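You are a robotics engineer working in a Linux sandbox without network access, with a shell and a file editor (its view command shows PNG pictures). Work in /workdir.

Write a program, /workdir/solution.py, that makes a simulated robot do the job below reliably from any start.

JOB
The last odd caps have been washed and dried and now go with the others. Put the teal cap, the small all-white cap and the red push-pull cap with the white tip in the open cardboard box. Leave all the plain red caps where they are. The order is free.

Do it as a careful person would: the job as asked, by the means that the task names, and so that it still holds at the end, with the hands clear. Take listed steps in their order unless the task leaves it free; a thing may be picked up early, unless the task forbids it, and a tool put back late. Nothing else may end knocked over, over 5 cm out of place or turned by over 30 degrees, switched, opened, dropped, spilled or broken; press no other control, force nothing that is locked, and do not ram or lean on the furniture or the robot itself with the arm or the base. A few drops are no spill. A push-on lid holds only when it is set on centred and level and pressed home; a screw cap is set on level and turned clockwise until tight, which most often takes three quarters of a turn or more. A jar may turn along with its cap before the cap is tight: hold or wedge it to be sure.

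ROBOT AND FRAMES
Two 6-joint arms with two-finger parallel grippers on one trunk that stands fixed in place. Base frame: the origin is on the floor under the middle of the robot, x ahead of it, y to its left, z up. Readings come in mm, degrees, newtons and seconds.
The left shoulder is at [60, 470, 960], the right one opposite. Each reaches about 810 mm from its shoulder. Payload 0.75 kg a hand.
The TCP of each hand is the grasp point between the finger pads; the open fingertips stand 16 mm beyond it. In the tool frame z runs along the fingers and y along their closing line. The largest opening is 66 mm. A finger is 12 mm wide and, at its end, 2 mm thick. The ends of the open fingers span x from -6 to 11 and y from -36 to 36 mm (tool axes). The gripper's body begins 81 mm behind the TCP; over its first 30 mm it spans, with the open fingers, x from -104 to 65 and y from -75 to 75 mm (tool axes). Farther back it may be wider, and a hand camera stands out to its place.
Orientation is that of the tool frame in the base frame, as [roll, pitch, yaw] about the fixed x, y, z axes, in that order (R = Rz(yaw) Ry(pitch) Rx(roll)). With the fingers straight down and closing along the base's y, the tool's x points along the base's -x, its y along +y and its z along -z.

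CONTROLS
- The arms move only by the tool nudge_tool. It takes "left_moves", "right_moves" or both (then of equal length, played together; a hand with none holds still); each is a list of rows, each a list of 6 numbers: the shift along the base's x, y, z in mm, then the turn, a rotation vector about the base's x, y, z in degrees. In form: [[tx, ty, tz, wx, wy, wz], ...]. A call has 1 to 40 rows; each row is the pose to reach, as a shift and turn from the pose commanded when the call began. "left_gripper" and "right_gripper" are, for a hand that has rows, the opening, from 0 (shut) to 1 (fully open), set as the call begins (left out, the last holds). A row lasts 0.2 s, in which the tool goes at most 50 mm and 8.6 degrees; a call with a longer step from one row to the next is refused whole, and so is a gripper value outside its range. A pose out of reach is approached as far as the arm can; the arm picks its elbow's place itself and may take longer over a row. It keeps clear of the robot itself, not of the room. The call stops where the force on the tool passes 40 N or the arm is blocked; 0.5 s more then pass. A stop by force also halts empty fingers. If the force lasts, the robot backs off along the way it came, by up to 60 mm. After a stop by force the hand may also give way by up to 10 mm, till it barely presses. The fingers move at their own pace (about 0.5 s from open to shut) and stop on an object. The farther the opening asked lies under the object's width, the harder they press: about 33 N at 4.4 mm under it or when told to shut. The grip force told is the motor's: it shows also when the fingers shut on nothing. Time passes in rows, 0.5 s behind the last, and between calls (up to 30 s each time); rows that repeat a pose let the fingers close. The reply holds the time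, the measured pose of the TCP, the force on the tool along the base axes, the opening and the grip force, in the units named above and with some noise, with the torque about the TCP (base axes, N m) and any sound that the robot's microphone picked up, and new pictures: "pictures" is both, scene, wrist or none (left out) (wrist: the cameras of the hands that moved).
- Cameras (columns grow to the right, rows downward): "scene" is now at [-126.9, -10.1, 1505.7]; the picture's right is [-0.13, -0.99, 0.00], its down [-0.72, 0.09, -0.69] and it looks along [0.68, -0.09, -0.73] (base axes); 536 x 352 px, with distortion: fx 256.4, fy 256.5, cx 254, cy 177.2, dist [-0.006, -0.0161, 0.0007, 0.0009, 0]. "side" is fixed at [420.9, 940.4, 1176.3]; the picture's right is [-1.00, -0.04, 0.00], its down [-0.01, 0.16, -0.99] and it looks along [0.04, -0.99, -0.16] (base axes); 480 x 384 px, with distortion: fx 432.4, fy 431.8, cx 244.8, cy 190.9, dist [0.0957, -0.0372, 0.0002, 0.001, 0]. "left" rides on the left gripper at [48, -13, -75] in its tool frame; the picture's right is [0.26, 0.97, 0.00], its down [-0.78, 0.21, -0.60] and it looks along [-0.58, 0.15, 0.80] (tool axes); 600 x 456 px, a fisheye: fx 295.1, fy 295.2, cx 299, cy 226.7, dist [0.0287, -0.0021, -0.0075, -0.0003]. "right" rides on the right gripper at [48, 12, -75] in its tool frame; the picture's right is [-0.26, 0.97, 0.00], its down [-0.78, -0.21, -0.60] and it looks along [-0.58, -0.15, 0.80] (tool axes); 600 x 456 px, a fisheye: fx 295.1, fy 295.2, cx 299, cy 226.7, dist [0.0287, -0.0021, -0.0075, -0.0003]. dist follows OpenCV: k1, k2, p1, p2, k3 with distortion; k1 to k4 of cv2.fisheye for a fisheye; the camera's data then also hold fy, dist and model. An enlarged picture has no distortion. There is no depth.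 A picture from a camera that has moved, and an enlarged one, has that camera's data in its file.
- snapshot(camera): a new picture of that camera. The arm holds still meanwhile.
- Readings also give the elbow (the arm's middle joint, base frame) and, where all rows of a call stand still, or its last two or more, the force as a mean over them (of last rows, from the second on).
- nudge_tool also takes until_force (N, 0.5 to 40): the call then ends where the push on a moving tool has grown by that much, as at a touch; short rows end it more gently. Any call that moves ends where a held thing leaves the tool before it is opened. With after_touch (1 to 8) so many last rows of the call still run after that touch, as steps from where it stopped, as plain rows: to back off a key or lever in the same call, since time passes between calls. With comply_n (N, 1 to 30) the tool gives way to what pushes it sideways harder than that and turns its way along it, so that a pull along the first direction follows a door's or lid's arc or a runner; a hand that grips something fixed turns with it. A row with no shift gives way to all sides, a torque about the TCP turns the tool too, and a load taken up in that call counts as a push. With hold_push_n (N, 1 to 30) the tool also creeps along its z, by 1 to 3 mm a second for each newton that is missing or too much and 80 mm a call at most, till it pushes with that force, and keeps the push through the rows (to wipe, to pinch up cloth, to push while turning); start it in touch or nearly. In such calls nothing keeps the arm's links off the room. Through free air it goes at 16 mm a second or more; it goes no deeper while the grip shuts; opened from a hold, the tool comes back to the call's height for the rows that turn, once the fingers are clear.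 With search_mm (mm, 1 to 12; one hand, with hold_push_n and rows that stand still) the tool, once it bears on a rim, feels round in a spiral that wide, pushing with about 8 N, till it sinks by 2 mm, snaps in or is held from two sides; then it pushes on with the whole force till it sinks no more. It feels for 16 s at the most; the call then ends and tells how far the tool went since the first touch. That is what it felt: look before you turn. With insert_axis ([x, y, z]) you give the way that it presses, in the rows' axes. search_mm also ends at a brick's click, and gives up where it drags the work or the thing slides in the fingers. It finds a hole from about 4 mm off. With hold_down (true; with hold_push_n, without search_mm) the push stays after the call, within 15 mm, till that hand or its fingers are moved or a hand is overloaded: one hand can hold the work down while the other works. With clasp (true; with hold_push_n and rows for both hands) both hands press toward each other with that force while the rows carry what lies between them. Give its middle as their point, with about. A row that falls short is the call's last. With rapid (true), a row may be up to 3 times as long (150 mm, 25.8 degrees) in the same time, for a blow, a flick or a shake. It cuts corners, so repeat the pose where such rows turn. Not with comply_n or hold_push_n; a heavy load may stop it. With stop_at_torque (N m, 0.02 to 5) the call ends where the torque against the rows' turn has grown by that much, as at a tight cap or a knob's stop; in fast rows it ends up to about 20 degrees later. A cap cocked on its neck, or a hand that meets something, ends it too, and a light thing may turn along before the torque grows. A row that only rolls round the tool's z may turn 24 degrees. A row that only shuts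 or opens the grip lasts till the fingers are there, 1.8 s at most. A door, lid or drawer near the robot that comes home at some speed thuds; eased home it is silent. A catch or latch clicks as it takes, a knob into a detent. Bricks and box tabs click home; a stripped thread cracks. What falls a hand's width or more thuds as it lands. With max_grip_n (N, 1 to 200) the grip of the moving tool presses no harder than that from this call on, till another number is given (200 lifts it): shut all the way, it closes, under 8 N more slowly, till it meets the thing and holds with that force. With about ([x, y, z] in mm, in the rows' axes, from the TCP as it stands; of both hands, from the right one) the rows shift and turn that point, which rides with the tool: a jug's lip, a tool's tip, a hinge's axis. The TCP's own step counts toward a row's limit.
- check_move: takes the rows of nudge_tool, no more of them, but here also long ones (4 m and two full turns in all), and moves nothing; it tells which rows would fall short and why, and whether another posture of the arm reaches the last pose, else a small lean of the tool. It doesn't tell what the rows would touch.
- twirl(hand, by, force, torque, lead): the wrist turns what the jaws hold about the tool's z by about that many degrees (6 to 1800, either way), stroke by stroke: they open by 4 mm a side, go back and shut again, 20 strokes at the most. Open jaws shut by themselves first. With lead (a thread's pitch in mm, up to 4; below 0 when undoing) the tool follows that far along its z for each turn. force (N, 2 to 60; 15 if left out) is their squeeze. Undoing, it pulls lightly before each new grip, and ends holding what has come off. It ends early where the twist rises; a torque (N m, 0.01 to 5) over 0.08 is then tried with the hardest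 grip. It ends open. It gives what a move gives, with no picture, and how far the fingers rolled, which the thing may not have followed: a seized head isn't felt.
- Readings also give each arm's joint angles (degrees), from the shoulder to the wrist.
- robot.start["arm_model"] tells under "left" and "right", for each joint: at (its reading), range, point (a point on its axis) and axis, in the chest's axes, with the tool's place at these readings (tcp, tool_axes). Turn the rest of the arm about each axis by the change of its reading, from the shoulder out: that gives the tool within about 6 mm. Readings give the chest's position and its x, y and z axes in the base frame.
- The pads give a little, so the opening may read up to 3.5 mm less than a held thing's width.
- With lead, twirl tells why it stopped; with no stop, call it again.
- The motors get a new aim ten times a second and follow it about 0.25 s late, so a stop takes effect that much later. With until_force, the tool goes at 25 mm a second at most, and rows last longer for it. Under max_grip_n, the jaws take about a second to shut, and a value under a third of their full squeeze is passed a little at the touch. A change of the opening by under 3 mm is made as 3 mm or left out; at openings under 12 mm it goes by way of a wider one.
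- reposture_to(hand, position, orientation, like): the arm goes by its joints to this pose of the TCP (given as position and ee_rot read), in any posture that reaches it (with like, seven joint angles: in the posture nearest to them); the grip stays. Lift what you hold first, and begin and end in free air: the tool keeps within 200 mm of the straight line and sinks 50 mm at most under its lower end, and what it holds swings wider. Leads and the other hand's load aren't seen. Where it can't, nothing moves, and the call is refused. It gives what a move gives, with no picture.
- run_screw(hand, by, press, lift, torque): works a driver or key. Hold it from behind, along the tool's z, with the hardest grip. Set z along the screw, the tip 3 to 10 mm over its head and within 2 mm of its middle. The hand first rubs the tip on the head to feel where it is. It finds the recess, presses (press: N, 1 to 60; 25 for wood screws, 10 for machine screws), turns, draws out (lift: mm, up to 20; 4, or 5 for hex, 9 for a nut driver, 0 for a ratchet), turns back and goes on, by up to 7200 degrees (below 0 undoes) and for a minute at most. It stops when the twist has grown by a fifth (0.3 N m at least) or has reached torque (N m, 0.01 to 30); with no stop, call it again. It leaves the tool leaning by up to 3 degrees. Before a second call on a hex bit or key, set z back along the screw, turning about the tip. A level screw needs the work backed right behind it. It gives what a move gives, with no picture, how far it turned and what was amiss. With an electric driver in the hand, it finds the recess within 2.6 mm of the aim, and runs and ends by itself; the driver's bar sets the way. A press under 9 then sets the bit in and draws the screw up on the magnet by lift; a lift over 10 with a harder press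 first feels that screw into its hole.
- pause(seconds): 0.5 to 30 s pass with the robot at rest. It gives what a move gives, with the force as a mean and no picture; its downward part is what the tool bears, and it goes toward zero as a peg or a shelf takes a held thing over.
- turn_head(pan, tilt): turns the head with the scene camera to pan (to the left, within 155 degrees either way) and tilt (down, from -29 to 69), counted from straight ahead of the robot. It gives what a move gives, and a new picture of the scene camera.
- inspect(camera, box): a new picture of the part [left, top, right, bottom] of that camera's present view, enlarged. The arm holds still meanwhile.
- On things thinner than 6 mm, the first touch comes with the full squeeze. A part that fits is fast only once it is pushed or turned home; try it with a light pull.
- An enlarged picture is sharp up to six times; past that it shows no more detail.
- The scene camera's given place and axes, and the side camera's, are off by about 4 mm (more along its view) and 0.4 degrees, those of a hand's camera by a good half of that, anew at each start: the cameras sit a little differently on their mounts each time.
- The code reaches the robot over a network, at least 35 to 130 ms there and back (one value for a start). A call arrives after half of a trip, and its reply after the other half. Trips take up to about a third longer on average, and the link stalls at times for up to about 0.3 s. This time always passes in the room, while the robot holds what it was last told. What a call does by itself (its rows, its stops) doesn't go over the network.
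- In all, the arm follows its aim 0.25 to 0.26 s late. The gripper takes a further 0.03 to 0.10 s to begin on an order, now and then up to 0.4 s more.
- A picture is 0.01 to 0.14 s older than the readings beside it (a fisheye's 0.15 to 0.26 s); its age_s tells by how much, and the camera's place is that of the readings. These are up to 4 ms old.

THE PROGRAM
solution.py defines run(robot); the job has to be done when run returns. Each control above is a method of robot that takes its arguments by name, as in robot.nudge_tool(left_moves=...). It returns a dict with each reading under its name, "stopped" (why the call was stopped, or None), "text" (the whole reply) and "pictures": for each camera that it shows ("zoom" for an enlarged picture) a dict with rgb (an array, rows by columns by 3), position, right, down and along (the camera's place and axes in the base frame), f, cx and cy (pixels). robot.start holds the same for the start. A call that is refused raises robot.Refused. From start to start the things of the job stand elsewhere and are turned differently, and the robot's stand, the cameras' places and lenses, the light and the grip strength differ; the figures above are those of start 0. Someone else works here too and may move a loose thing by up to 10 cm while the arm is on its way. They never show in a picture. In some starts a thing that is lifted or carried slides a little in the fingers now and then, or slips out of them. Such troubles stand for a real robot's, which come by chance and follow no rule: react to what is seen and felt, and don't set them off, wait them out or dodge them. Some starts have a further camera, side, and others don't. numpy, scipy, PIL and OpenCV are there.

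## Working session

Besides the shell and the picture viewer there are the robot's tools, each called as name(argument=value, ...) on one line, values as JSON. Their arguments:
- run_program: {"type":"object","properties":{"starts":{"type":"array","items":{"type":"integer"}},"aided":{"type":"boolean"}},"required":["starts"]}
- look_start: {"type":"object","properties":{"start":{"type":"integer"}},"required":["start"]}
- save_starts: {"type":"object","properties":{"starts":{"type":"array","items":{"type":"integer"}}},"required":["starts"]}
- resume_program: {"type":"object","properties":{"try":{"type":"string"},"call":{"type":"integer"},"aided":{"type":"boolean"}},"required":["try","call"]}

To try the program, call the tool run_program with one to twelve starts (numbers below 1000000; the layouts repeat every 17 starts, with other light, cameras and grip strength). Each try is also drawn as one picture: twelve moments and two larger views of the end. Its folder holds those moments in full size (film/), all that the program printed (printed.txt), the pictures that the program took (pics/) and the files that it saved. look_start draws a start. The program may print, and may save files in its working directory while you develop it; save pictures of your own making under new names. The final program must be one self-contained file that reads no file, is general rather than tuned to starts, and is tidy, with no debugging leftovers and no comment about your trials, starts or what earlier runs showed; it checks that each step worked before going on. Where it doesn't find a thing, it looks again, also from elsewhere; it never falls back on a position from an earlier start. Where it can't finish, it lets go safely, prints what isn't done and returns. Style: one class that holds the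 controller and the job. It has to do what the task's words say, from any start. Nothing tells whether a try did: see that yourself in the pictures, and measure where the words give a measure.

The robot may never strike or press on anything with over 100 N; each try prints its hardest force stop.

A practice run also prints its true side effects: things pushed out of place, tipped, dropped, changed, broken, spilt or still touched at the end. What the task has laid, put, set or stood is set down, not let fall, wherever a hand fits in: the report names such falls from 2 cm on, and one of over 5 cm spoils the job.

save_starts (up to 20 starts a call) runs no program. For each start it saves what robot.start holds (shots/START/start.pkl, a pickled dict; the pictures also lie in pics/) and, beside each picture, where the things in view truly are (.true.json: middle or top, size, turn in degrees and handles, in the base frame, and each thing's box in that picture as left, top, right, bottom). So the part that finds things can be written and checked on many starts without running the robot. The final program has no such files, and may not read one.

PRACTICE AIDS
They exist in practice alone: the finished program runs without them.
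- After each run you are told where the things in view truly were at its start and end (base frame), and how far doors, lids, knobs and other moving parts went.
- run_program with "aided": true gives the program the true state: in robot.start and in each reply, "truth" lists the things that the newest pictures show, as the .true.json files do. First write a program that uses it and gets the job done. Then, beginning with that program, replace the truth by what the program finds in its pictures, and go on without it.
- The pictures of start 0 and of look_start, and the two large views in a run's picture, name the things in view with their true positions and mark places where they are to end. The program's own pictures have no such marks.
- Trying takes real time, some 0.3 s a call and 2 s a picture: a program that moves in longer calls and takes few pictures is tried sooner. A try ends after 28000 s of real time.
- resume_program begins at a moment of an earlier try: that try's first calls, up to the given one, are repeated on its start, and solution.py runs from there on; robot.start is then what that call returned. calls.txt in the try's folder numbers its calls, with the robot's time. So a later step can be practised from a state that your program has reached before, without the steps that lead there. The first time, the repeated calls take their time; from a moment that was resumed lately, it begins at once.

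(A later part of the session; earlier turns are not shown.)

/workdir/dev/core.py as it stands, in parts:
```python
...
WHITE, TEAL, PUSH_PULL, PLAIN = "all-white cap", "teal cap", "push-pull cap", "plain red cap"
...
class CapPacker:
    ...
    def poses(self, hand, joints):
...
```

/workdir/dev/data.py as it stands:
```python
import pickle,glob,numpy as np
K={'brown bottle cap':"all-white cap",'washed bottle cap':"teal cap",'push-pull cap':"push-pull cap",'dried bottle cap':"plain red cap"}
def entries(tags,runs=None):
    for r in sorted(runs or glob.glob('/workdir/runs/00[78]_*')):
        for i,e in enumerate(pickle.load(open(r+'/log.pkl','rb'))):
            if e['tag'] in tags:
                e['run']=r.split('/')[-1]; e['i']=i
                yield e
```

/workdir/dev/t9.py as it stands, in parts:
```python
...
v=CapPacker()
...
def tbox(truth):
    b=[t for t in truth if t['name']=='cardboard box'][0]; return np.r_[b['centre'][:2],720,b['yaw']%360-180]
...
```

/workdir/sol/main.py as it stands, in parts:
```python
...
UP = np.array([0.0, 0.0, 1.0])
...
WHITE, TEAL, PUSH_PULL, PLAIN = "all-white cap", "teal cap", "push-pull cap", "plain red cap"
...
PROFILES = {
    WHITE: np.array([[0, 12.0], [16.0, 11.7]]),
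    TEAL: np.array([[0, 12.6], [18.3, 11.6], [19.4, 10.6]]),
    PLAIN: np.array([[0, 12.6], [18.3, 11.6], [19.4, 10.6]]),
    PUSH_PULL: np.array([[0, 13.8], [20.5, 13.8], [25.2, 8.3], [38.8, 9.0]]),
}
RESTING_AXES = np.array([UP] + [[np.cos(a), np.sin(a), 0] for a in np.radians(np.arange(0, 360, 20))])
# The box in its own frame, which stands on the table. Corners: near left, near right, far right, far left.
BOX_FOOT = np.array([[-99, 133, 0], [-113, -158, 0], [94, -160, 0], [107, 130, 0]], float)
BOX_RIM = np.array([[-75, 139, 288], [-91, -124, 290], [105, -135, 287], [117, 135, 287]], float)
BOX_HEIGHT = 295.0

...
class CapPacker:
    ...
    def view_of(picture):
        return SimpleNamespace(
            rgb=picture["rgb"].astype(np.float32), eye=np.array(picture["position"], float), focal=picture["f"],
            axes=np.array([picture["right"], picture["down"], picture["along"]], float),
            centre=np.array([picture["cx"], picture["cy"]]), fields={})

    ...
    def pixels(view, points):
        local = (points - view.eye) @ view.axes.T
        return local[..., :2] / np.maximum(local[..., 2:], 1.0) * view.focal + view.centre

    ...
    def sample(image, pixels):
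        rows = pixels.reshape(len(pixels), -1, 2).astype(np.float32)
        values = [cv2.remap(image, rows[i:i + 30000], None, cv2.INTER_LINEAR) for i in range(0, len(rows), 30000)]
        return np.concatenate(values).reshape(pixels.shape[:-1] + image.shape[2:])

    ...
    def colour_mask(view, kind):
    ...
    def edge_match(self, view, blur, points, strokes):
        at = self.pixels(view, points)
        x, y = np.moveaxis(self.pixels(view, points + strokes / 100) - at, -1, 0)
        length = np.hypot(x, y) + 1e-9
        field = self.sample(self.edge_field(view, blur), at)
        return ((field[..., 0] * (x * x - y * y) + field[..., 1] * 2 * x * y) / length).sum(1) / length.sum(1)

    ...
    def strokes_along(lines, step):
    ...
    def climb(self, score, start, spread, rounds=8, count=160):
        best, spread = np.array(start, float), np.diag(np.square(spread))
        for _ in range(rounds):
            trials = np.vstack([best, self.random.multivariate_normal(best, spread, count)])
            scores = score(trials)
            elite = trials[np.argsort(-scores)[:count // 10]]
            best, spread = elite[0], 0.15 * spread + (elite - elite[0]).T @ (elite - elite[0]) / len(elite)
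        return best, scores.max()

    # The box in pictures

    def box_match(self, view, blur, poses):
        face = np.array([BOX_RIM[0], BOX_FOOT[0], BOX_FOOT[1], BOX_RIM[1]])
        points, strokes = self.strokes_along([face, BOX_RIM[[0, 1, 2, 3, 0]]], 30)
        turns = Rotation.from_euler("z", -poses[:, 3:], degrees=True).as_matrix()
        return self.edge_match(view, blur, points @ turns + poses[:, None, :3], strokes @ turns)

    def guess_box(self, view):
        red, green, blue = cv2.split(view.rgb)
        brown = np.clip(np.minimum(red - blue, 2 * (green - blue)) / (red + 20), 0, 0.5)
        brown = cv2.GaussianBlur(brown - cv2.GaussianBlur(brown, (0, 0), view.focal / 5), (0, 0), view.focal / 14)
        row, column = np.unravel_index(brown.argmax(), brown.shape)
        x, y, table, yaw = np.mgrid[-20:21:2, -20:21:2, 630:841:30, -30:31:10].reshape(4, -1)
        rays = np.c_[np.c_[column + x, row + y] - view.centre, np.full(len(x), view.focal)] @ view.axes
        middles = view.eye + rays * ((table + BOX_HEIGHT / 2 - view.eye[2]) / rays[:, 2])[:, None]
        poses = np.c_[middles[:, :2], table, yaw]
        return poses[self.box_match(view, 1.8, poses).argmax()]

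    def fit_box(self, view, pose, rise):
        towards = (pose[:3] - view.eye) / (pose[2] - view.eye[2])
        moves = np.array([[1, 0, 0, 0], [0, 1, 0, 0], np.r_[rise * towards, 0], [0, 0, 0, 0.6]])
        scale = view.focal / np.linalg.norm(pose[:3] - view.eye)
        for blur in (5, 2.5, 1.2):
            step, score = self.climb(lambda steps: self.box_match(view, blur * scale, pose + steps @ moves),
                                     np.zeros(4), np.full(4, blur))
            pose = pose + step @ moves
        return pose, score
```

View /workdir/pics/a.png

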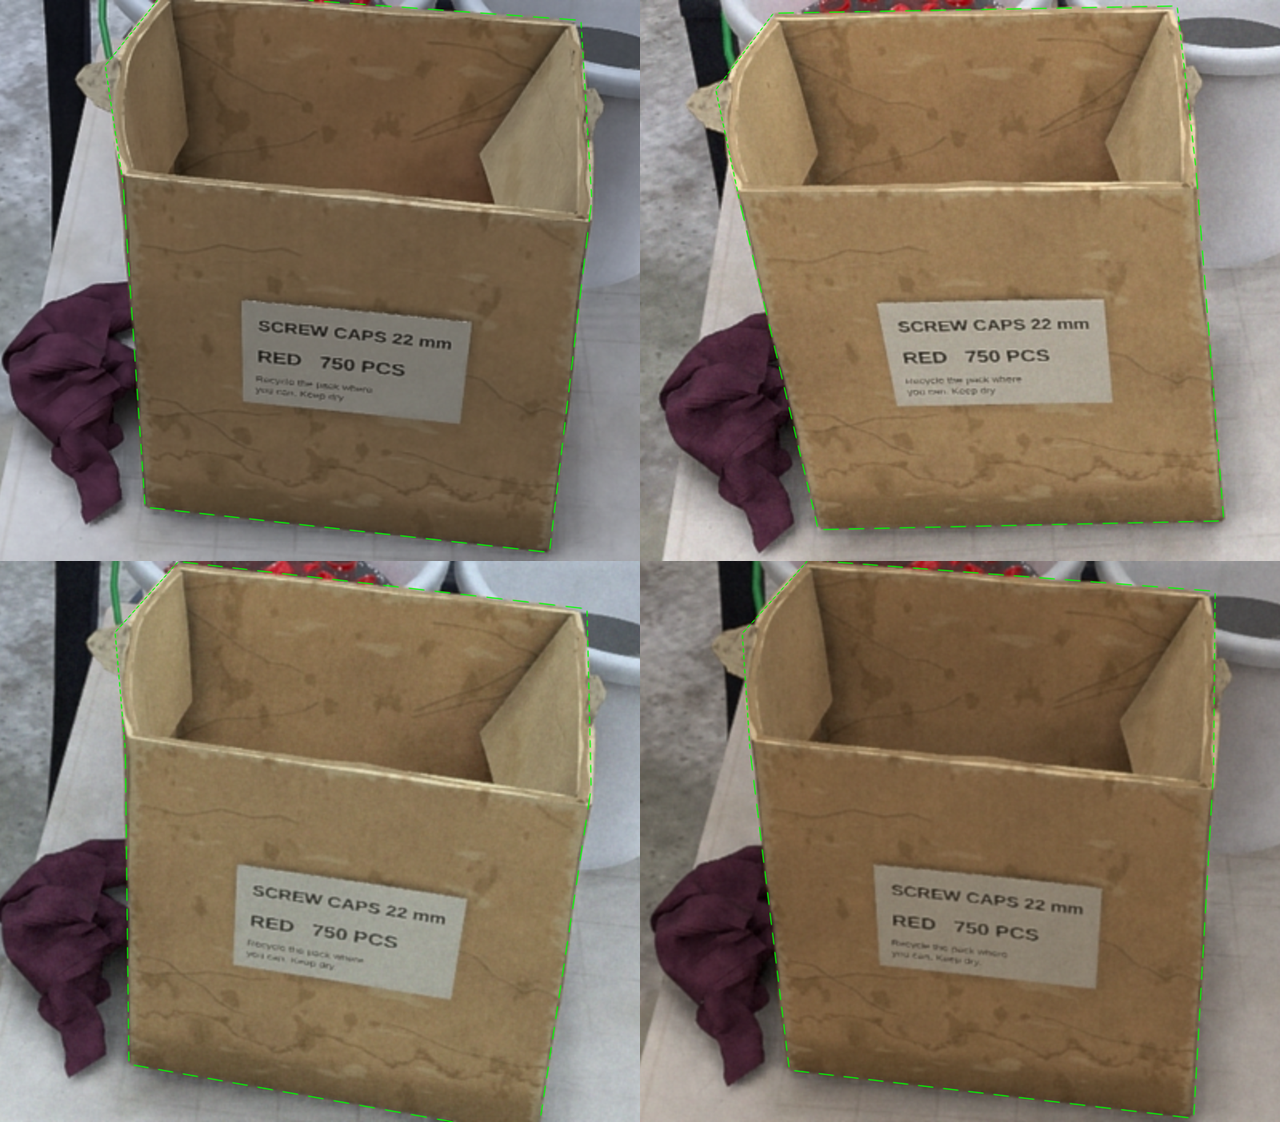

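```bash
cd /workdir && python3 - <<'EOF'
s=open('sol/main.py').read()
s=s.replace('''BOX_FOOT = np.array([[-99, 133, 0], [-113, -158, 0], [94, -160, 0], [107, 130, 0]], float)
BOX_RIM = np.array([[-75, 139, 288], [-91, -124, 290], [105, -135, 287], [117, 135, 287]], float)
''','''BOX_FOOT = np.array([[-97, 134, 0], [-112, -159, 0], [94, -160, 0], [107, 130, 0]], float)
BOX_RIM = np.array([[-80, 140, 288], [-90, -126, 290], [112, -139, 287], [125, 137, 287]], float)
BOX_OUTLINE = np.array([*BOX_FOOT[:2], *BOX_RIM[1:], [33, 166, 288], BOX_RIM[0], BOX_FOOT[0]])
''')
s=s[:s.index('    # The box in pictures')]
s+='''    # The box in pictures

    @staticmethod
    def brownness(view):
        red, green, blue = cv2.split(view.rgb)
        return np.clip(np.minimum(red - blue, 2 * (green - blue)) / (red + 20), 0, 0.5)

    def border_match(self, view, image, blur, line, poses):
        points, strokes = self.strokes_along([line], 25)
        turns = Rotation.from_euler("z", -poses[:, 3:], degrees=True).as_matrix()
        at = self.pixels(view, points @ turns + poses[:, None, :3])
        run = self.pixels(view, (points + strokes / 100) @ turns + poses[:, None, :3]) - at
        length = np.linalg.norm(run, axis=-1) + 1e-9
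        aside = run[..., ::-1] * [1, -1] * (1.2 * blur / length[..., None])
        image = cv2.GaussianBlur(image, (0, 0), blur)
        return np.average(self.sample(image, at + aside) - self.sample(image, at - aside), 1, length)

    def fit_border(self, view, image, line, poses, rise):
        pose = poses[0]
        scale = view.focal / np.linalg.norm(pose[:3] - view.eye)
        pose = poses[self.border_match(view, image, 6 * scale, line, poses).argmax()]
        towards = (pose[:3] - view.eye) / (pose[2] - view.eye[2])
        moves = np.array([[1, 0, 0, 0], [0, 1, 0, 0], np.r_[rise * towards, 0], [0, 0, 0, 0.6]])
        for blur in (5, 2):
            step, score = self.climb(
                lambda steps: self.border_match(view, image, max(blur * scale, 1), line, pose + steps @ moves),
                np.zeros(4), np.full(4, blur), rounds=12)
            pose = pose + step @ moves
        return pose, score

    def guess_box(self, view):
        brown = self.brownness(view)
        blob = cv2.GaussianBlur(brown, (0, 0), view.focal / 14) - cv2.GaussianBlur(brown, (0, 0), view.focal / 5)
        row, column = np.unravel_index(blob.argmax(), blob.shape)
        x, y, table, yaw = np.mgrid[-24:25:3, -24:25:3, 630:841:30, -30:31:10].reshape(4, -1)
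        rays = np.c_[np.c_[column + x, row + y] - view.centre, np.full(len(x), view.focal)] @ view.axes
        middles = view.eye + rays * ((table + BOX_HEIGHT / 2 - view.eye[2]) / rays[:, 2])[:, None]
        return self.fit_border(view, brown, BOX_OUTLINE, np.c_[middles[:, :2], table, yaw], 3)

    # Caps in pictures

    @staticmethod
    def outline(profile, middles, axes, eye, count):
        heights, radii = profile[:, 0] - profile[-1, 0] / 2, profile[:, 1]
        along = ((eye - middles) * axes).sum(1, keepdims=True)
        front = eye - middles - along * axes
        distance = np.linalg.norm(front, axis=1, keepdims=True)
        frames = np.stack([front / distance, np.cross(axes, front / distance), axes], 1)
        normals = np.vstack([[0, -1], np.diff(profile, axis=0) * [1, -1], [0, 1]])
        angles = (np.arange(count) + 0.5) * 2 * np.pi / count
        cos, sin = np.cos(angles), np.sin(angles)
        points, strokes = [], []
        for i, (height, radius) in enumerate(zip(heights, radii)):
            facing = [out * (distance * cos - radius) + up * (along - height) > 0 for out, up in normals[i:i + 2]]
            seen = facing[0] | facing[1] if np.linalg.det(normals[i:i + 2]) > 0 else facing[0] & facing[1]
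            points.append(np.tile(np.c_[radius * cos, radius * sin, np.full(count, height)], (len(seen), 1, 1)))
            strokes.append(seen[..., None] * np.c_[-sin, cos, np.zeros(count)] * radius * 2 * np.pi / count)
        for i, (out, up) in enumerate(normals[1:-1]):
            cos = (out * radii[i] - up * (along - heights[i])) / (out * distance)
            seen = np.abs(cos) < 1
            steps = int(np.hypot(out, up) * count / 80) + 1
            for side in (-1, 1):
                outward = np.stack([cos, side * np.sqrt(seen * (1 - cos ** 2)), np.zeros_like(cos)], -1)
                stroke = np.repeat(out * UP - up * outward, steps, 1) / steps
                points.append(radii[i] * outward + heights[i] * UP + np.cumsum(stroke, 1) - stroke / 2)
                strokes.append(seen[..., None] * stroke)
        return middles[:, None] + np.concatenate(points, 1) @ frames, np.concatenate(strokes, 1) @ frames

    def cap_match(self, view, kind, middles, axes, blur, count=16):
        profile = PROFILES[kind]
        axes = np.broadcast_to(axes, middles.shape)
        front = np.cross(axes, np.cross(view.eye - middles, axes))
        body = middles + axes * (profile[1, 0] - profile[-1, 0]) / 2 + 0.8 * profile[0, 1] * self.unit(front)
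        if kind not in view.fields:
            view.fields[kind] = self.colour_mask(view, kind)
        fits = self.sample(view.fields[kind], self.pixels(view, body[:, None]))[:, 0] > 0.5
        scores = np.zeros(len(middles))
        if fits.any():
            scale = view.focal / np.linalg.norm(middles.mean(0) - view.eye)
            edges = self.outline(profile, middles[fits], axes[fits], view.eye, count)
            scores[fits] = self.edge_match(view, blur * scale, *edges)
        return scores

    @staticmethod
    def unit(vectors):
        return vectors / np.linalg.norm(vectors, axis=-1, keepdims=True)

    @staticmethod
    def rest_height(kind, axis):
        return PROFILES[kind][-1, 0] / 2 if abs(axis[2]) > 0.7 else PROFILES[kind][0, 1]

    def cap_candidates(self, view, kind, spots, count):
        axes = RESTING_AXES[np.r_[0, 1:(19 if kind == PUSH_PULL else 10):2]]
        scores = np.max([self.cap_match(view, kind, spots + self.rest_height(kind, axis) * UP, axis, 1.4, 12)
                         for axis in axes], axis=0)
        for _ in range(count):
            best = scores.argmax()
            if scores[best] > 0.2:
                yield spots[best] + 12 * UP, scores[best]
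            scores[np.linalg.norm(spots - spots[best], axis=1) < 20] = 0

    def fit_cap(self, view, kind, near, axes, reach, depth):
        ray = self.unit(near - view.eye)
        across = self.unit(np.cross(ray, UP))
        frame = np.array([across, np.cross(ray, across), ray])
        grid = np.mgrid[-reach:reach + 1:2, -reach:reach + 1:2, 0:1].reshape(3, -1).T @ frame + near
        scores = np.array([self.cap_match(view, kind, grid, axis, 1.2) for axis in axes])
        pose, spot = np.unravel_index(scores.argmax(), scores.shape)
        frame[2] = self.unit(grid[spot] - view.eye) * depth
        side = self.unit(np.cross(axes[pose], ray))
        leans = np.radians(5) * np.array([side, np.cross(axes[pose], side)])

        def place(steps):
            return grid[spot] + steps[..., :3] @ frame, self.unit(axes[pose] + steps[..., 3:] @ leans)

        step = np.zeros(5)
        for blur in (0.9, 0.4):
            step, score = self.climb(
                lambda steps: self.cap_match(view, kind, *place(steps), blur, 36) - 0.015 * (steps[:, 2:] ** 2).sum(1),
                step, np.full(5, 1.2 * blur))
        middle, axis = place(step)
        return SimpleNamespace(kind=kind, middle=middle, axis=axis, score=score)
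'''
open('sol/main.py','w').write(s)
EOF
cat > dev/t12.py <<'EOF'
from t9 import *
for s in range(17):
    d=pickle.load(open(f'/workdir/shots/{s}/start.pkl','rb')); T=tbox(json.load(open(f'/workdir/shots/{s}/pics/000_scene.true.json'))['things'])
    view=v.view_of(d['pictures']['scene']); t=time.time(); g,sc=v.guess_box(view); print(s,g-T,round(sc,2),round(time.time()-t,1))
grid=np.mgrid[-110:111:10,-110:111:10,0:1,-10:11:10].reshape(4,-1).T
for e in entries(['scene','boxzoom','scene_top','scene_over']):
    view=v.view_of(e['pic']); T=tbox(e['truth'])
    if e['i']==0: g,_=v.guess_box(view); continue
    if e['tag']=='boxzoom':
        p,sc=v.fit_border(view,v.brownness(view),BOX_OUTLINE,g[None],2); T0=p-T; print('\n',e['run'],g-T,p-T,round(sc,2),end=' ')
    elif e['tag']!='scene':
        q,sc=v.fit_border(view,v.brownness(view),BOX_OUTLINE,p+grid,0); print(e['tag'][6],(q-T-T0).round().astype(int),round(sc,2),end=' ')
EOF
cd dev && python3 t12.py
```

```text
0 [ 7.6  2.  -1.4  0.4] 0.19 0.2
1 [ 5.7 -5.8 -2.7 -0.5] 0.18 0.2
2 [ 0.3 -0.3 -1.7 -0.8] 0.16 0.2
3 [11.2  2.4 -6.3 -0.2] 0.18 0.2
4 [ 4.1  0.8 -9.4  0.1] 0.18 0.2
5 [ 4.5  1.5 -7.5 -0. ] 0.19 0.2
6 [  2.5   0.9 -11.   -0.6] 0.18 0.2
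7 [ 17.5   7.5 -14.3   0.5] 0.18 0.2
8 [5.7 3.7 1.2 0.1] 0.19 0.2
9 [10.7 -4.4 -1.7 -0.9] 0.17 0.2
10 [-1.3  1.1 -4.2 -0.2] 0.19 0.2
11 [10.1  2.2 -5.4 -0.4] 0.18 0.2
12 [10.   2.1 -0.7  0.1] 0.18 0.2
13 [  5.8   6.7 -10.    0.4] 0.17 0.2
14 [  6.2   4.6 -11.1  -1. ] 0.17 0.2
15 [-2.4  1.9  3.9 -1.2] 0.17 0.2
16 [ 8.2  2.9 -3.3 -0.2] 0.19 0.2

 007_start3 [12.   2.3 -6.6 -0.6] [ 7.6  1.  -4.8 -0.3] 0.19 t [2 2 0 0] 0.17 o [3 2 0 0] 0.14 t [3 0 0 0] 0.15 o [3 2 0 0] 0.17 t [ 3  1  0 -1] 0.14 o [3 2 0 0] 0.17 
 007_start9 [10.6 -4.3 -1.8 -1. ] [ 6.7 -5.2 -0.1 -0.2] 0.19 t [3 1 0 0] 0.14 o [2 2 0 0] 0.14 t [ 2  1  0 -1] 0.14 o [2 1 0 0] 0.16 t [2 1 0 0] 0.16 t [3 2 0 0] 0.15 o [ 2  1  0 -1] 0.16 
 008_start1 [ 5.1 -5.7 -2.1 -0.4] [ 2.1 -6.2  0.3  0.4] 0.16 t [ 1  1  0 -1] 0.14 o [ 1  1  0 -1] 0.15 t [ 0  1  0 -1] 0.18 o [ 1  1  0 -1] 0.17 t [ 1  1  0 -1] 0.17 o [ 1  1  0 -1] 0.16 t [1 1 0 0] 0.15 o [ 1  1  0 -1] 0.16 
 008_start10 [-1.7  1.  -3.7 -0.3] [-3.7  0.4 -1.8  0.1] 0.18 t [1 0 0 0] 0.16 t [1 1 0 0] 0.16 o [ 1  0  0 -1] 0.16 t [ 1  0  0 -1] 0.17 o [0 0 0 0] 0.17 t [ 0 -1  0  0] 0.15 o [0 0 0 0] 0.17 t [0 0 0 0] 0.16 t [ 0  0  0 -1] 0.16 
 008_start11 [ 9.8  2.1 -4.9 -0.5] [ 2.8  1.8  0.5 -0.2] 0.17 t [3 1 0 0] 0.14 o [ 3  0  0 -1] 0.13 t [2 0 0 0] 0.14 o [ 2  0  0 -1] 0.16 t [2 1 0 0] 0.14 o [1 1 0 0] 0.17 
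 008_start12 [ 9.   1.8  0.6 -0. ] [3.9 0.7 3.5 0.1] 0.19 t [2 2 0 0] 0.16 o [3 2 0 0] 0.13 t [2 1 0 0] 0.16 o [2 1 0 0] 0.17 t [2 3 0 1] 0.16 t [ 2  1  0 -1] 0.17 o [2 2 0 0] 0.14 
 008_start14 [  5.9   4.5 -10.9  -1. ] [ 0.5  3.9 -6.4 -0.7] 0.16 t [2 1 0 0] 0.14 o [3 1 0 0] 0.13 t [1 2 0 0] 0.14 o [1 2 0 0] 0.16 t [1 1 0 0] 0.15 o [ 37 -12   0  -2] 0.1 
 008_start15 [-3.   2.3  4.4 -1.2] [-4.3  1.4  3.9 -0.8] 0.19 t [2 1 0 0] 0.14 o [ 1  0  0 -1] 0.14 t [2 2 0 0] 0.14 o [2 1 0 0] 0.14 t [2 2 0 1] 0.14 o [ 2  0  0 -1] 0.14 
 008_start16 [ 8.2  3.  -3.1 -0.2] [ 2.2  2.1  1.1 -0.4] 0.19 t [2 0 0 0] 0.14 o [3 1 0 0] 0.13 t [2 1 0 0] 0.17 o [2 1 0 0] 0.16 t [3 1 0 0] 0.15 o [ 3  0  0 -1] 0.16 
 008_start2 [ 0.4 -0.6 -1.7 -1. ] [-3.3 -1.7  0.2 -0.7] 0.16 t [2 1 0 0] 0.14 o [2 1 0 0] 0.14 t [ 2  0  0 -1] 0.16 t [2 1 0 0] 0.15 o [2 1 0 0] 0.16 t [2 2 0 0] 0.14 t [2 2 0 0] 0.14 t [2 1 0 0] 0.16 
 008_start5 [ 3.5  1.5 -6.7  0.2] [-1.   0.2 -3.6  0.2] 0.19 t [2 1 0 0] 0.16 o [ 2  1  0 -1] 0.16 t [2 1 0 0] 0.19 o [3 2 0 0] 0.15 t [2 2 0 0] 0.16 o [2 2 0 0] 0.15 
 008_start6 [  2.1   1.1 -10.4  -0.6] [-1.7  0.5 -8.9 -0.4] 0.19 t [2 1 0 0] 0.15 o [2 2 0 0] 0.13 t [2 1 0 0] 0.16 o [2 1 0 0] 0.16 t [2 1 0 0] 0.15 t [2 1 0 0] 0.15 t [ 3  0  0 -1] 0.14 o [2 1 0 0] 0.16 
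 008_start7 [ 17.    7.5 -13.8   0.5] [ 6.2  5.5 -5.8  0.2] 0.16 t [3 1 0 0] 0.14 o [4 2 0 0] 0.13 t [3 1 0 0] 0.15 o [3 1 0 0] 0.16 t [3 1 0 0] 0.15 o [4 2 0 0] 0.14 
 008_start8 [5.9 3.6 1.2 0.1] [1.  2.4 4.6 0.3] 0.18 t [1 2 0 0] 0.16 o [2 2 0 0] 0.15 t [2 1 0 0] 0.16 o [1 2 0 0] 0.18 t [1 1 0 0] 0.17 o [2 2 0 0] 0.15 
```

```bash
cd /workdir && cat > dev/t13.py <<'EOF'
from t9 import *
for e in entries(['strip']):
    if e['i']>3: continue
    view=v.view_of(e['pic']); T=tbox(e['truth']); 
    spots=np.mgrid[-290:40:3,-330:300:3,0:1].reshape(3,-1).T; spots=spots[(spots[:,0]<-105)|(np.abs(spots[:,1]+12)>155)]+T[:3]
    print(e['run'],e['pic']['f'])
    for kind in (WHITE,TEAL,PUSH_PULL):
        t=time.time(); out=[]
        for p,sc in v.cap_candidates(view,kind,spots,4):
            d,n=min((np.linalg.norm(p[:2]-t_['centre'][:2]),t_['name']) for t_ in e['truth'])
            out.append(f"{sc:.2f} {n[:5] if d<25 else (p-T[:3])[:2].astype(int)} {d:.0f}")
        print('   ',kind,out,round(time.time()-t,1))
for e in entries(['scenecap']):
    view=v.view_of(e['pic']); out=[]
    for kind in (WHITE,TEAL,PUSH_PULL,PLAIN):
        c=v.fit_cap(view,kind,e['at'],RESTING_AXES,14,3); out.append(f"{kind[:5]} {c.score:.2f} z{c.axis[2]:.1f}")
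    print(e['run'],e['kind'],out)
EOF
cd dev && python3 t13.py
```

```text
007_start3 854.2
    all-white cap ['0.68 brown 4', '0.58 push- 16', '0.50 [-125 -270] 176', '0.47 push- 9'] 0.3
    teal cap ['0.82 washe 5'] 0.0
    push-pull cap ['0.68 push- 4', '0.41 [-113 -276] 187', '0.24 [-122 -258] 167', '0.23 [-134 -279] 181'] 0.0
007_start9 827.7
    all-white cap ['0.68 brown 10', '0.55 [-122 -276] 136', '0.55 washe 5', '0.54 push- 5'] 0.3
    teal cap ['0.85 washe 9'] 0.0
    push-pull cap ['0.69 push- 7', '0.49 [-110 -285] 148', '0.34 [-128 -276] 135'] 0.0
008_start1 826.3
    all-white cap ['0.69 brown 7', '0.58 push- 17', '0.55 washe 10', '0.52 [-128 -279] 154'] 0.3
    teal cap ['0.87 washe 9'] 0.0
    push-pull cap ['0.70 push- 8', '0.48 [-116 -288] 167', '0.33 [-134 -279] 151'] 0.0
008_start10 830.4
    all-white cap ['0.71 brown 5', '0.53 [-71 150] 119', '0.53 push- 9', '0.47 washe 14'] 0.3
    teal cap ['0.83 washe 5'] 0.0
    push-pull cap ['0.66 push- 6', '0.50 [-122 -279] 153', '0.35 [-140 -270] 141'] 0.0
008_start11 827.8
    all-white cap ['0.61 brown 4', '0.55 push- 13', '0.52 washe 7', '0.43 push- 9'] 0.3
    teal cap ['0.85 washe 3'] 0.0
    push-pull cap ['0.66 push- 1', '0.46 [-113 -279] 228', '0.35 [-131 -270] 212'] 0.0
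008_start12 852.4
    all-white cap ['0.61 brown 7', '0.56 push- 21', '0.54 [-125 -273] 158', '0.54 push- 4'] 0.3
    teal cap ['0.81 washe 8'] 0.0
    push-pull cap ['0.67 push- 5', '0.44 [-110 -282] 173', '0.35 [-128 -273] 156', '0.27 push- 16'] 0.0
008_start14 830.5
    all-white cap ['0.63 brown 5', '0.59 push- 7', '0.55 [-134 -264] 124', '0.51 washe 16'] 0.3
    teal cap ['0.80 washe 6'] 0.0
    push-pull cap ['0.67 push- 7', '0.45 [-122 -273] 136', '0.28 [-131 -255] 116', '0.22 [-143 -273] 132'] 0.0
008_start15 827.4
    all-white cap ['0.65 brown 3', '0.56 push- 11', '0.53 [-134 -267] 145', '0.49 washe 10'] 0.3
    teal cap ['0.79 washe 5'] 0.0
    push-pull cap ['0.65 push- 4', '0.48 [-122 -276] 158', '0.26 [-140 -267] 142', '0.25 [-215 -117] 27'] 0.0
008_start16 853.6
    all-white cap ['0.64 brown 4', '0.59 washe 6', '0.49 push- 3', '0.48 [-128 -270] 200'] 0.3
    teal cap ['0.82 washe 4'] 0.0
    push-pull cap ['0.67 push- 3', '0.45 [-113 -279] 211', '0.37 [-131 -270] 199'] 0.0
008_start2 831.5
    all-white cap ['0.69 brown 2', '0.54 push- 12', '0.54 [-134 -270] 189', '0.46 [-68 150] 122'] 0.3
    teal cap ['0.84 washe 2'] 0.0
    push-pull cap ['0.72 push- 4', '0.47 [-122 -279] 200', '0.28 [-140 -270] 188'] 0.0
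008_start5 855.0
    all-white cap ['0.62 brown 5', '0.55 [-134 -273] 161', '0.50 push- 8', '0.49 push- 14'] 0.3
    teal cap ['0.86 washe 4'] 0.0
    push-pull cap ['0.64 push- 2', '0.46 [-119 -279] 172', '0.31 [-137 -270] 157'] 0.0
008_start6 857.0
    all-white cap ['0.61 brown 8', '0.56 push- 9', '0.48 [-137 -267] 206', '0.46 [-116 -279] 225'] 0.3
    teal cap ['0.83 washe 6'] 0.0
    push-pull cap ['0.71 push- 7', '0.46 [-125 -276] 219', '0.30 [-143 -267] 204'] 0.0
008_start7 853.1
    all-white cap ['0.56 washe 15', '0.52 brown 2', '0.50 push- 6', '0.46 [-128 -267] 141'] 0.3
    teal cap ['0.85 washe 4'] 0.0
    push-pull cap ['0.63 push- 4', '0.46 [-113 -273] 151', '0.30 [-131 -264] 138'] 0.0
008_start8 852.0
    all-white cap ['0.63 brown 4', '0.59 push- 19', '0.46 push- 9', '0.46 [-128 -270] 142'] 0.4
    teal cap ['0.81 washe 4'] 0.0
    push-pull cap ['0.69 push- 4', '0.45 [-110 -276] 151', '0.30 [-131 -270] 142'] 0.0
007_start3 all-white cap ['all-w 0.67 z1.0', 'teal  0.00 z1.0', 'push- 0.00 z1.0', 'plain 0.00 z1.0']
007_start3 teal cap ['all-w 0.43 z-0.2', 'teal  0.85 z1.0', 'push- 0.00 z1.0', 'plain 0.00 z1.0']
007_start3 push-pull cap ['all-w 0.49 z-0.0', 'teal  0.00 z1.0', 'push- 0.77 z1.0', 'plain 0.51 z0.0']
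007_start9 all-white cap ['all-w 0.71 z1.0', 'teal  0.00 z1.0', 'push- 0.00 z1.0', 'plain 0.00 z1.0']
007_start9 teal cap ['all-w 0.42 z1.0', 'teal  0.87 z1.0', 'push- 0.00 z1.0', 'plain 0.00 z1.0']
007_start9 push-pull cap ['all-w 0.56 z-0.0', 'teal  0.00 z1.0', 'push- 0.80 z1.0', 'plain 0.46 z-0.0']
008_start1 all-white cap ['all-w 0.71 z1.0', 'teal  0.00 z1.0', 'push- 0.00 z1.0', 'plain 0.00 z1.0']
008_start1 teal cap ['all-w 0.40 z1.0', 'teal  0.87 z1.0', 'push- 0.00 z1.0', 'plain 0.00 z1.0']
008_start1 push-pull cap ['all-w 0.54 z-0.0', 'teal  0.00 z1.0', 'push- 0.77 z1.0', 'plain 0.47 z0.0']
008_start10 all-white cap ['all-w 0.70 z1.0', 'teal  0.00 z1.0', 'push- 0.00 z1.0', 'plain 0.00 z1.0']
008_start10 teal cap ['all-w 0.42 z1.0', 'teal  0.90 z1.0', 'push- 0.00 z1.0', 'plain 0.00 z1.0']
008_start10 push-pull cap ['all-w 0.54 z0.1', 'teal  0.00 z1.0', 'push- 0.80 z1.0', 'plain 0.46 z0.0']
008_start11 all-white cap ['all-w 0.68 z1.0', 'teal  0.00 z1.0', 'push- 0.00 z1.0', 'plain 0.00 z1.0']
008_start11 teal cap ['all-w 0.45 z1.0', 'teal  0.87 z1.0', 'push- 0.00 z1.0', 'plain 0.00 z1.0']
008_start11 push-pull cap ['all-w 0.53 z-0.1', 'teal  0.00 z1.0', 'push- 0.78 z1.0', 'plain 0.41 z-0.1']
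008_start12 all-white cap ['all-w 0.69 z1.0', 'teal  0.00 z1.0', 'push- 0.00 z1.0', 'plain 0.00 z1.0']
008_start12 teal cap ['all-w 0.38 z1.0', 'teal  0.86 z1.0', 'push- 0.00 z1.0', 'plain 0.00 z1.0']
008_start12 push-pull cap ['all-w 0.56 z-0.0', 'teal  0.00 z1.0', 'push- 0.78 z1.0', 'plain 0.48 z-0.0']
008_start14 all-white cap ['all-w 0.71 z1.0', 'teal  0.00 z1.0', 'push- 0.00 z1.0', 'plain 0.00 z1.0']
008_start14 teal cap ['all-w 0.50 z-0.1', 'teal  0.86 z1.0', 'push- 0.00 z1.0', 'plain 0.00 z1.0']
008_start14 push-pull cap ['all-w 0.57 z-0.1', 'teal  0.00 z1.0', 'push- 0.78 z1.0', 'plain 0.45 z-0.0']
008_start15 all-white cap ['all-w 0.68 z1.0', 'teal  0.00 z1.0', 'push- 0.00 z1.0', 'plain 0.00 z1.0']
008_start15 teal cap ['all-w 0.38 z1.0', 'teal  0.84 z1.0', 'push- 0.00 z1.0', 'plain 0.00 z1.0']
008_start15 push-pull cap ['all-w 0.55 z-0.0', 'teal  0.00 z1.0', 'push- 0.77 z1.0', 'plain 0.45 z0.0']
008_start16 all-white cap ['all-w 0.67 z1.0', 'teal  0.00 z1.0', 'push- 0.00 z1.0', 'plain 0.00 z1.0']
008_start16 teal cap ['all-w 0.46 z1.0', 'teal  0.86 z1.0', 'push- 0.00 z1.0', 'plain 0.00 z1.0']
008_start16 push-pull cap ['all-w 0.55 z-0.0', 'teal  0.00 z1.0', 'push- 0.78 z1.0', 'plain 0.55 z0.0']
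008_start2 all-white cap ['all-w 0.69 z1.0', 'teal  0.00 z1.0', 'push- 0.00 z1.0', 'plain 0.00 z1.0']
008_start2 teal cap ['all-w 0.39 z-0.2', 'teal  0.85 z1.0', 'push- 0.00 z1.0', 'plain 0.00 z1.0']
008_start2 push-pull cap ['all-w 0.56 z-0.0', 'teal  0.00 z1.0', 'push- 0.78 z1.0', 'plain 0.48 z0.0']
008_start5 all-white cap ['all-w 0.71 z1.0', 'teal  0.00 z1.0', 'push- 0.00 z1.0', 'plain 0.00 z1.0']
008_start5 teal cap ['all-w 0.52 z-0.1', 'teal  0.86 z1.0', 'push- 0.00 z1.0', 'plain 0.00 z1.0']
008_start5 push-pull cap ['all-w 0.54 z0.0', 'teal  0.00 z1.0', 'push- 0.78 z1.0', 'plain 0.51 z0.0']
008_start6 all-white cap ['all-w 0.68 z1.0', 'teal  0.00 z1.0', 'push- 0.00 z1.0', 'plain 0.00 z1.0']
008_start6 teal cap ['all-w 0.45 z-0.1', 'teal  0.87 z1.0', 'push- 0.00 z1.0', 'plain 0.00 z1.0']
008_start6 push-pull cap ['all-w 0.63 z0.0', 'teal  0.00 z1.0', 'push- 0.79 z1.0', 'plain 0.50 z-0.0']
008_start7 all-white cap ['all-w 0.68 z1.0', 'teal  0.00 z1.0', 'push- 0.00 z1.0', 'plain 0.00 z1.0']
008_start7 teal cap ['all-w 0.53 z-0.0', 'teal  0.88 z1.0', 'push- 0.00 z1.0', 'plain 0.00 z1.0']
008_start7 push-pull cap ['all-w 0.56 z-0.0', 'teal  0.00 z1.0', 'push- 0.75 z1.0', 'plain 0.48 z0.0']
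008_start8 all-white cap ['all-w 0.67 z1.0', 'teal  0.00 z1.0', 'push- 0.00 z1.0', 'plain 0.00 z1.0']
008_start8 teal cap ['all-w 0.46 z-0.1', 'teal  0.87 z1.0', 'push- 0.00 z1.0', 'plain 0.00 z1.0']
008_start8 push-pull cap ['all-w 0.49 z0.1', 'teal  0.00 z1.0', 'push- 0.77 z1.0', 'plain 0.49 z0.0']
```

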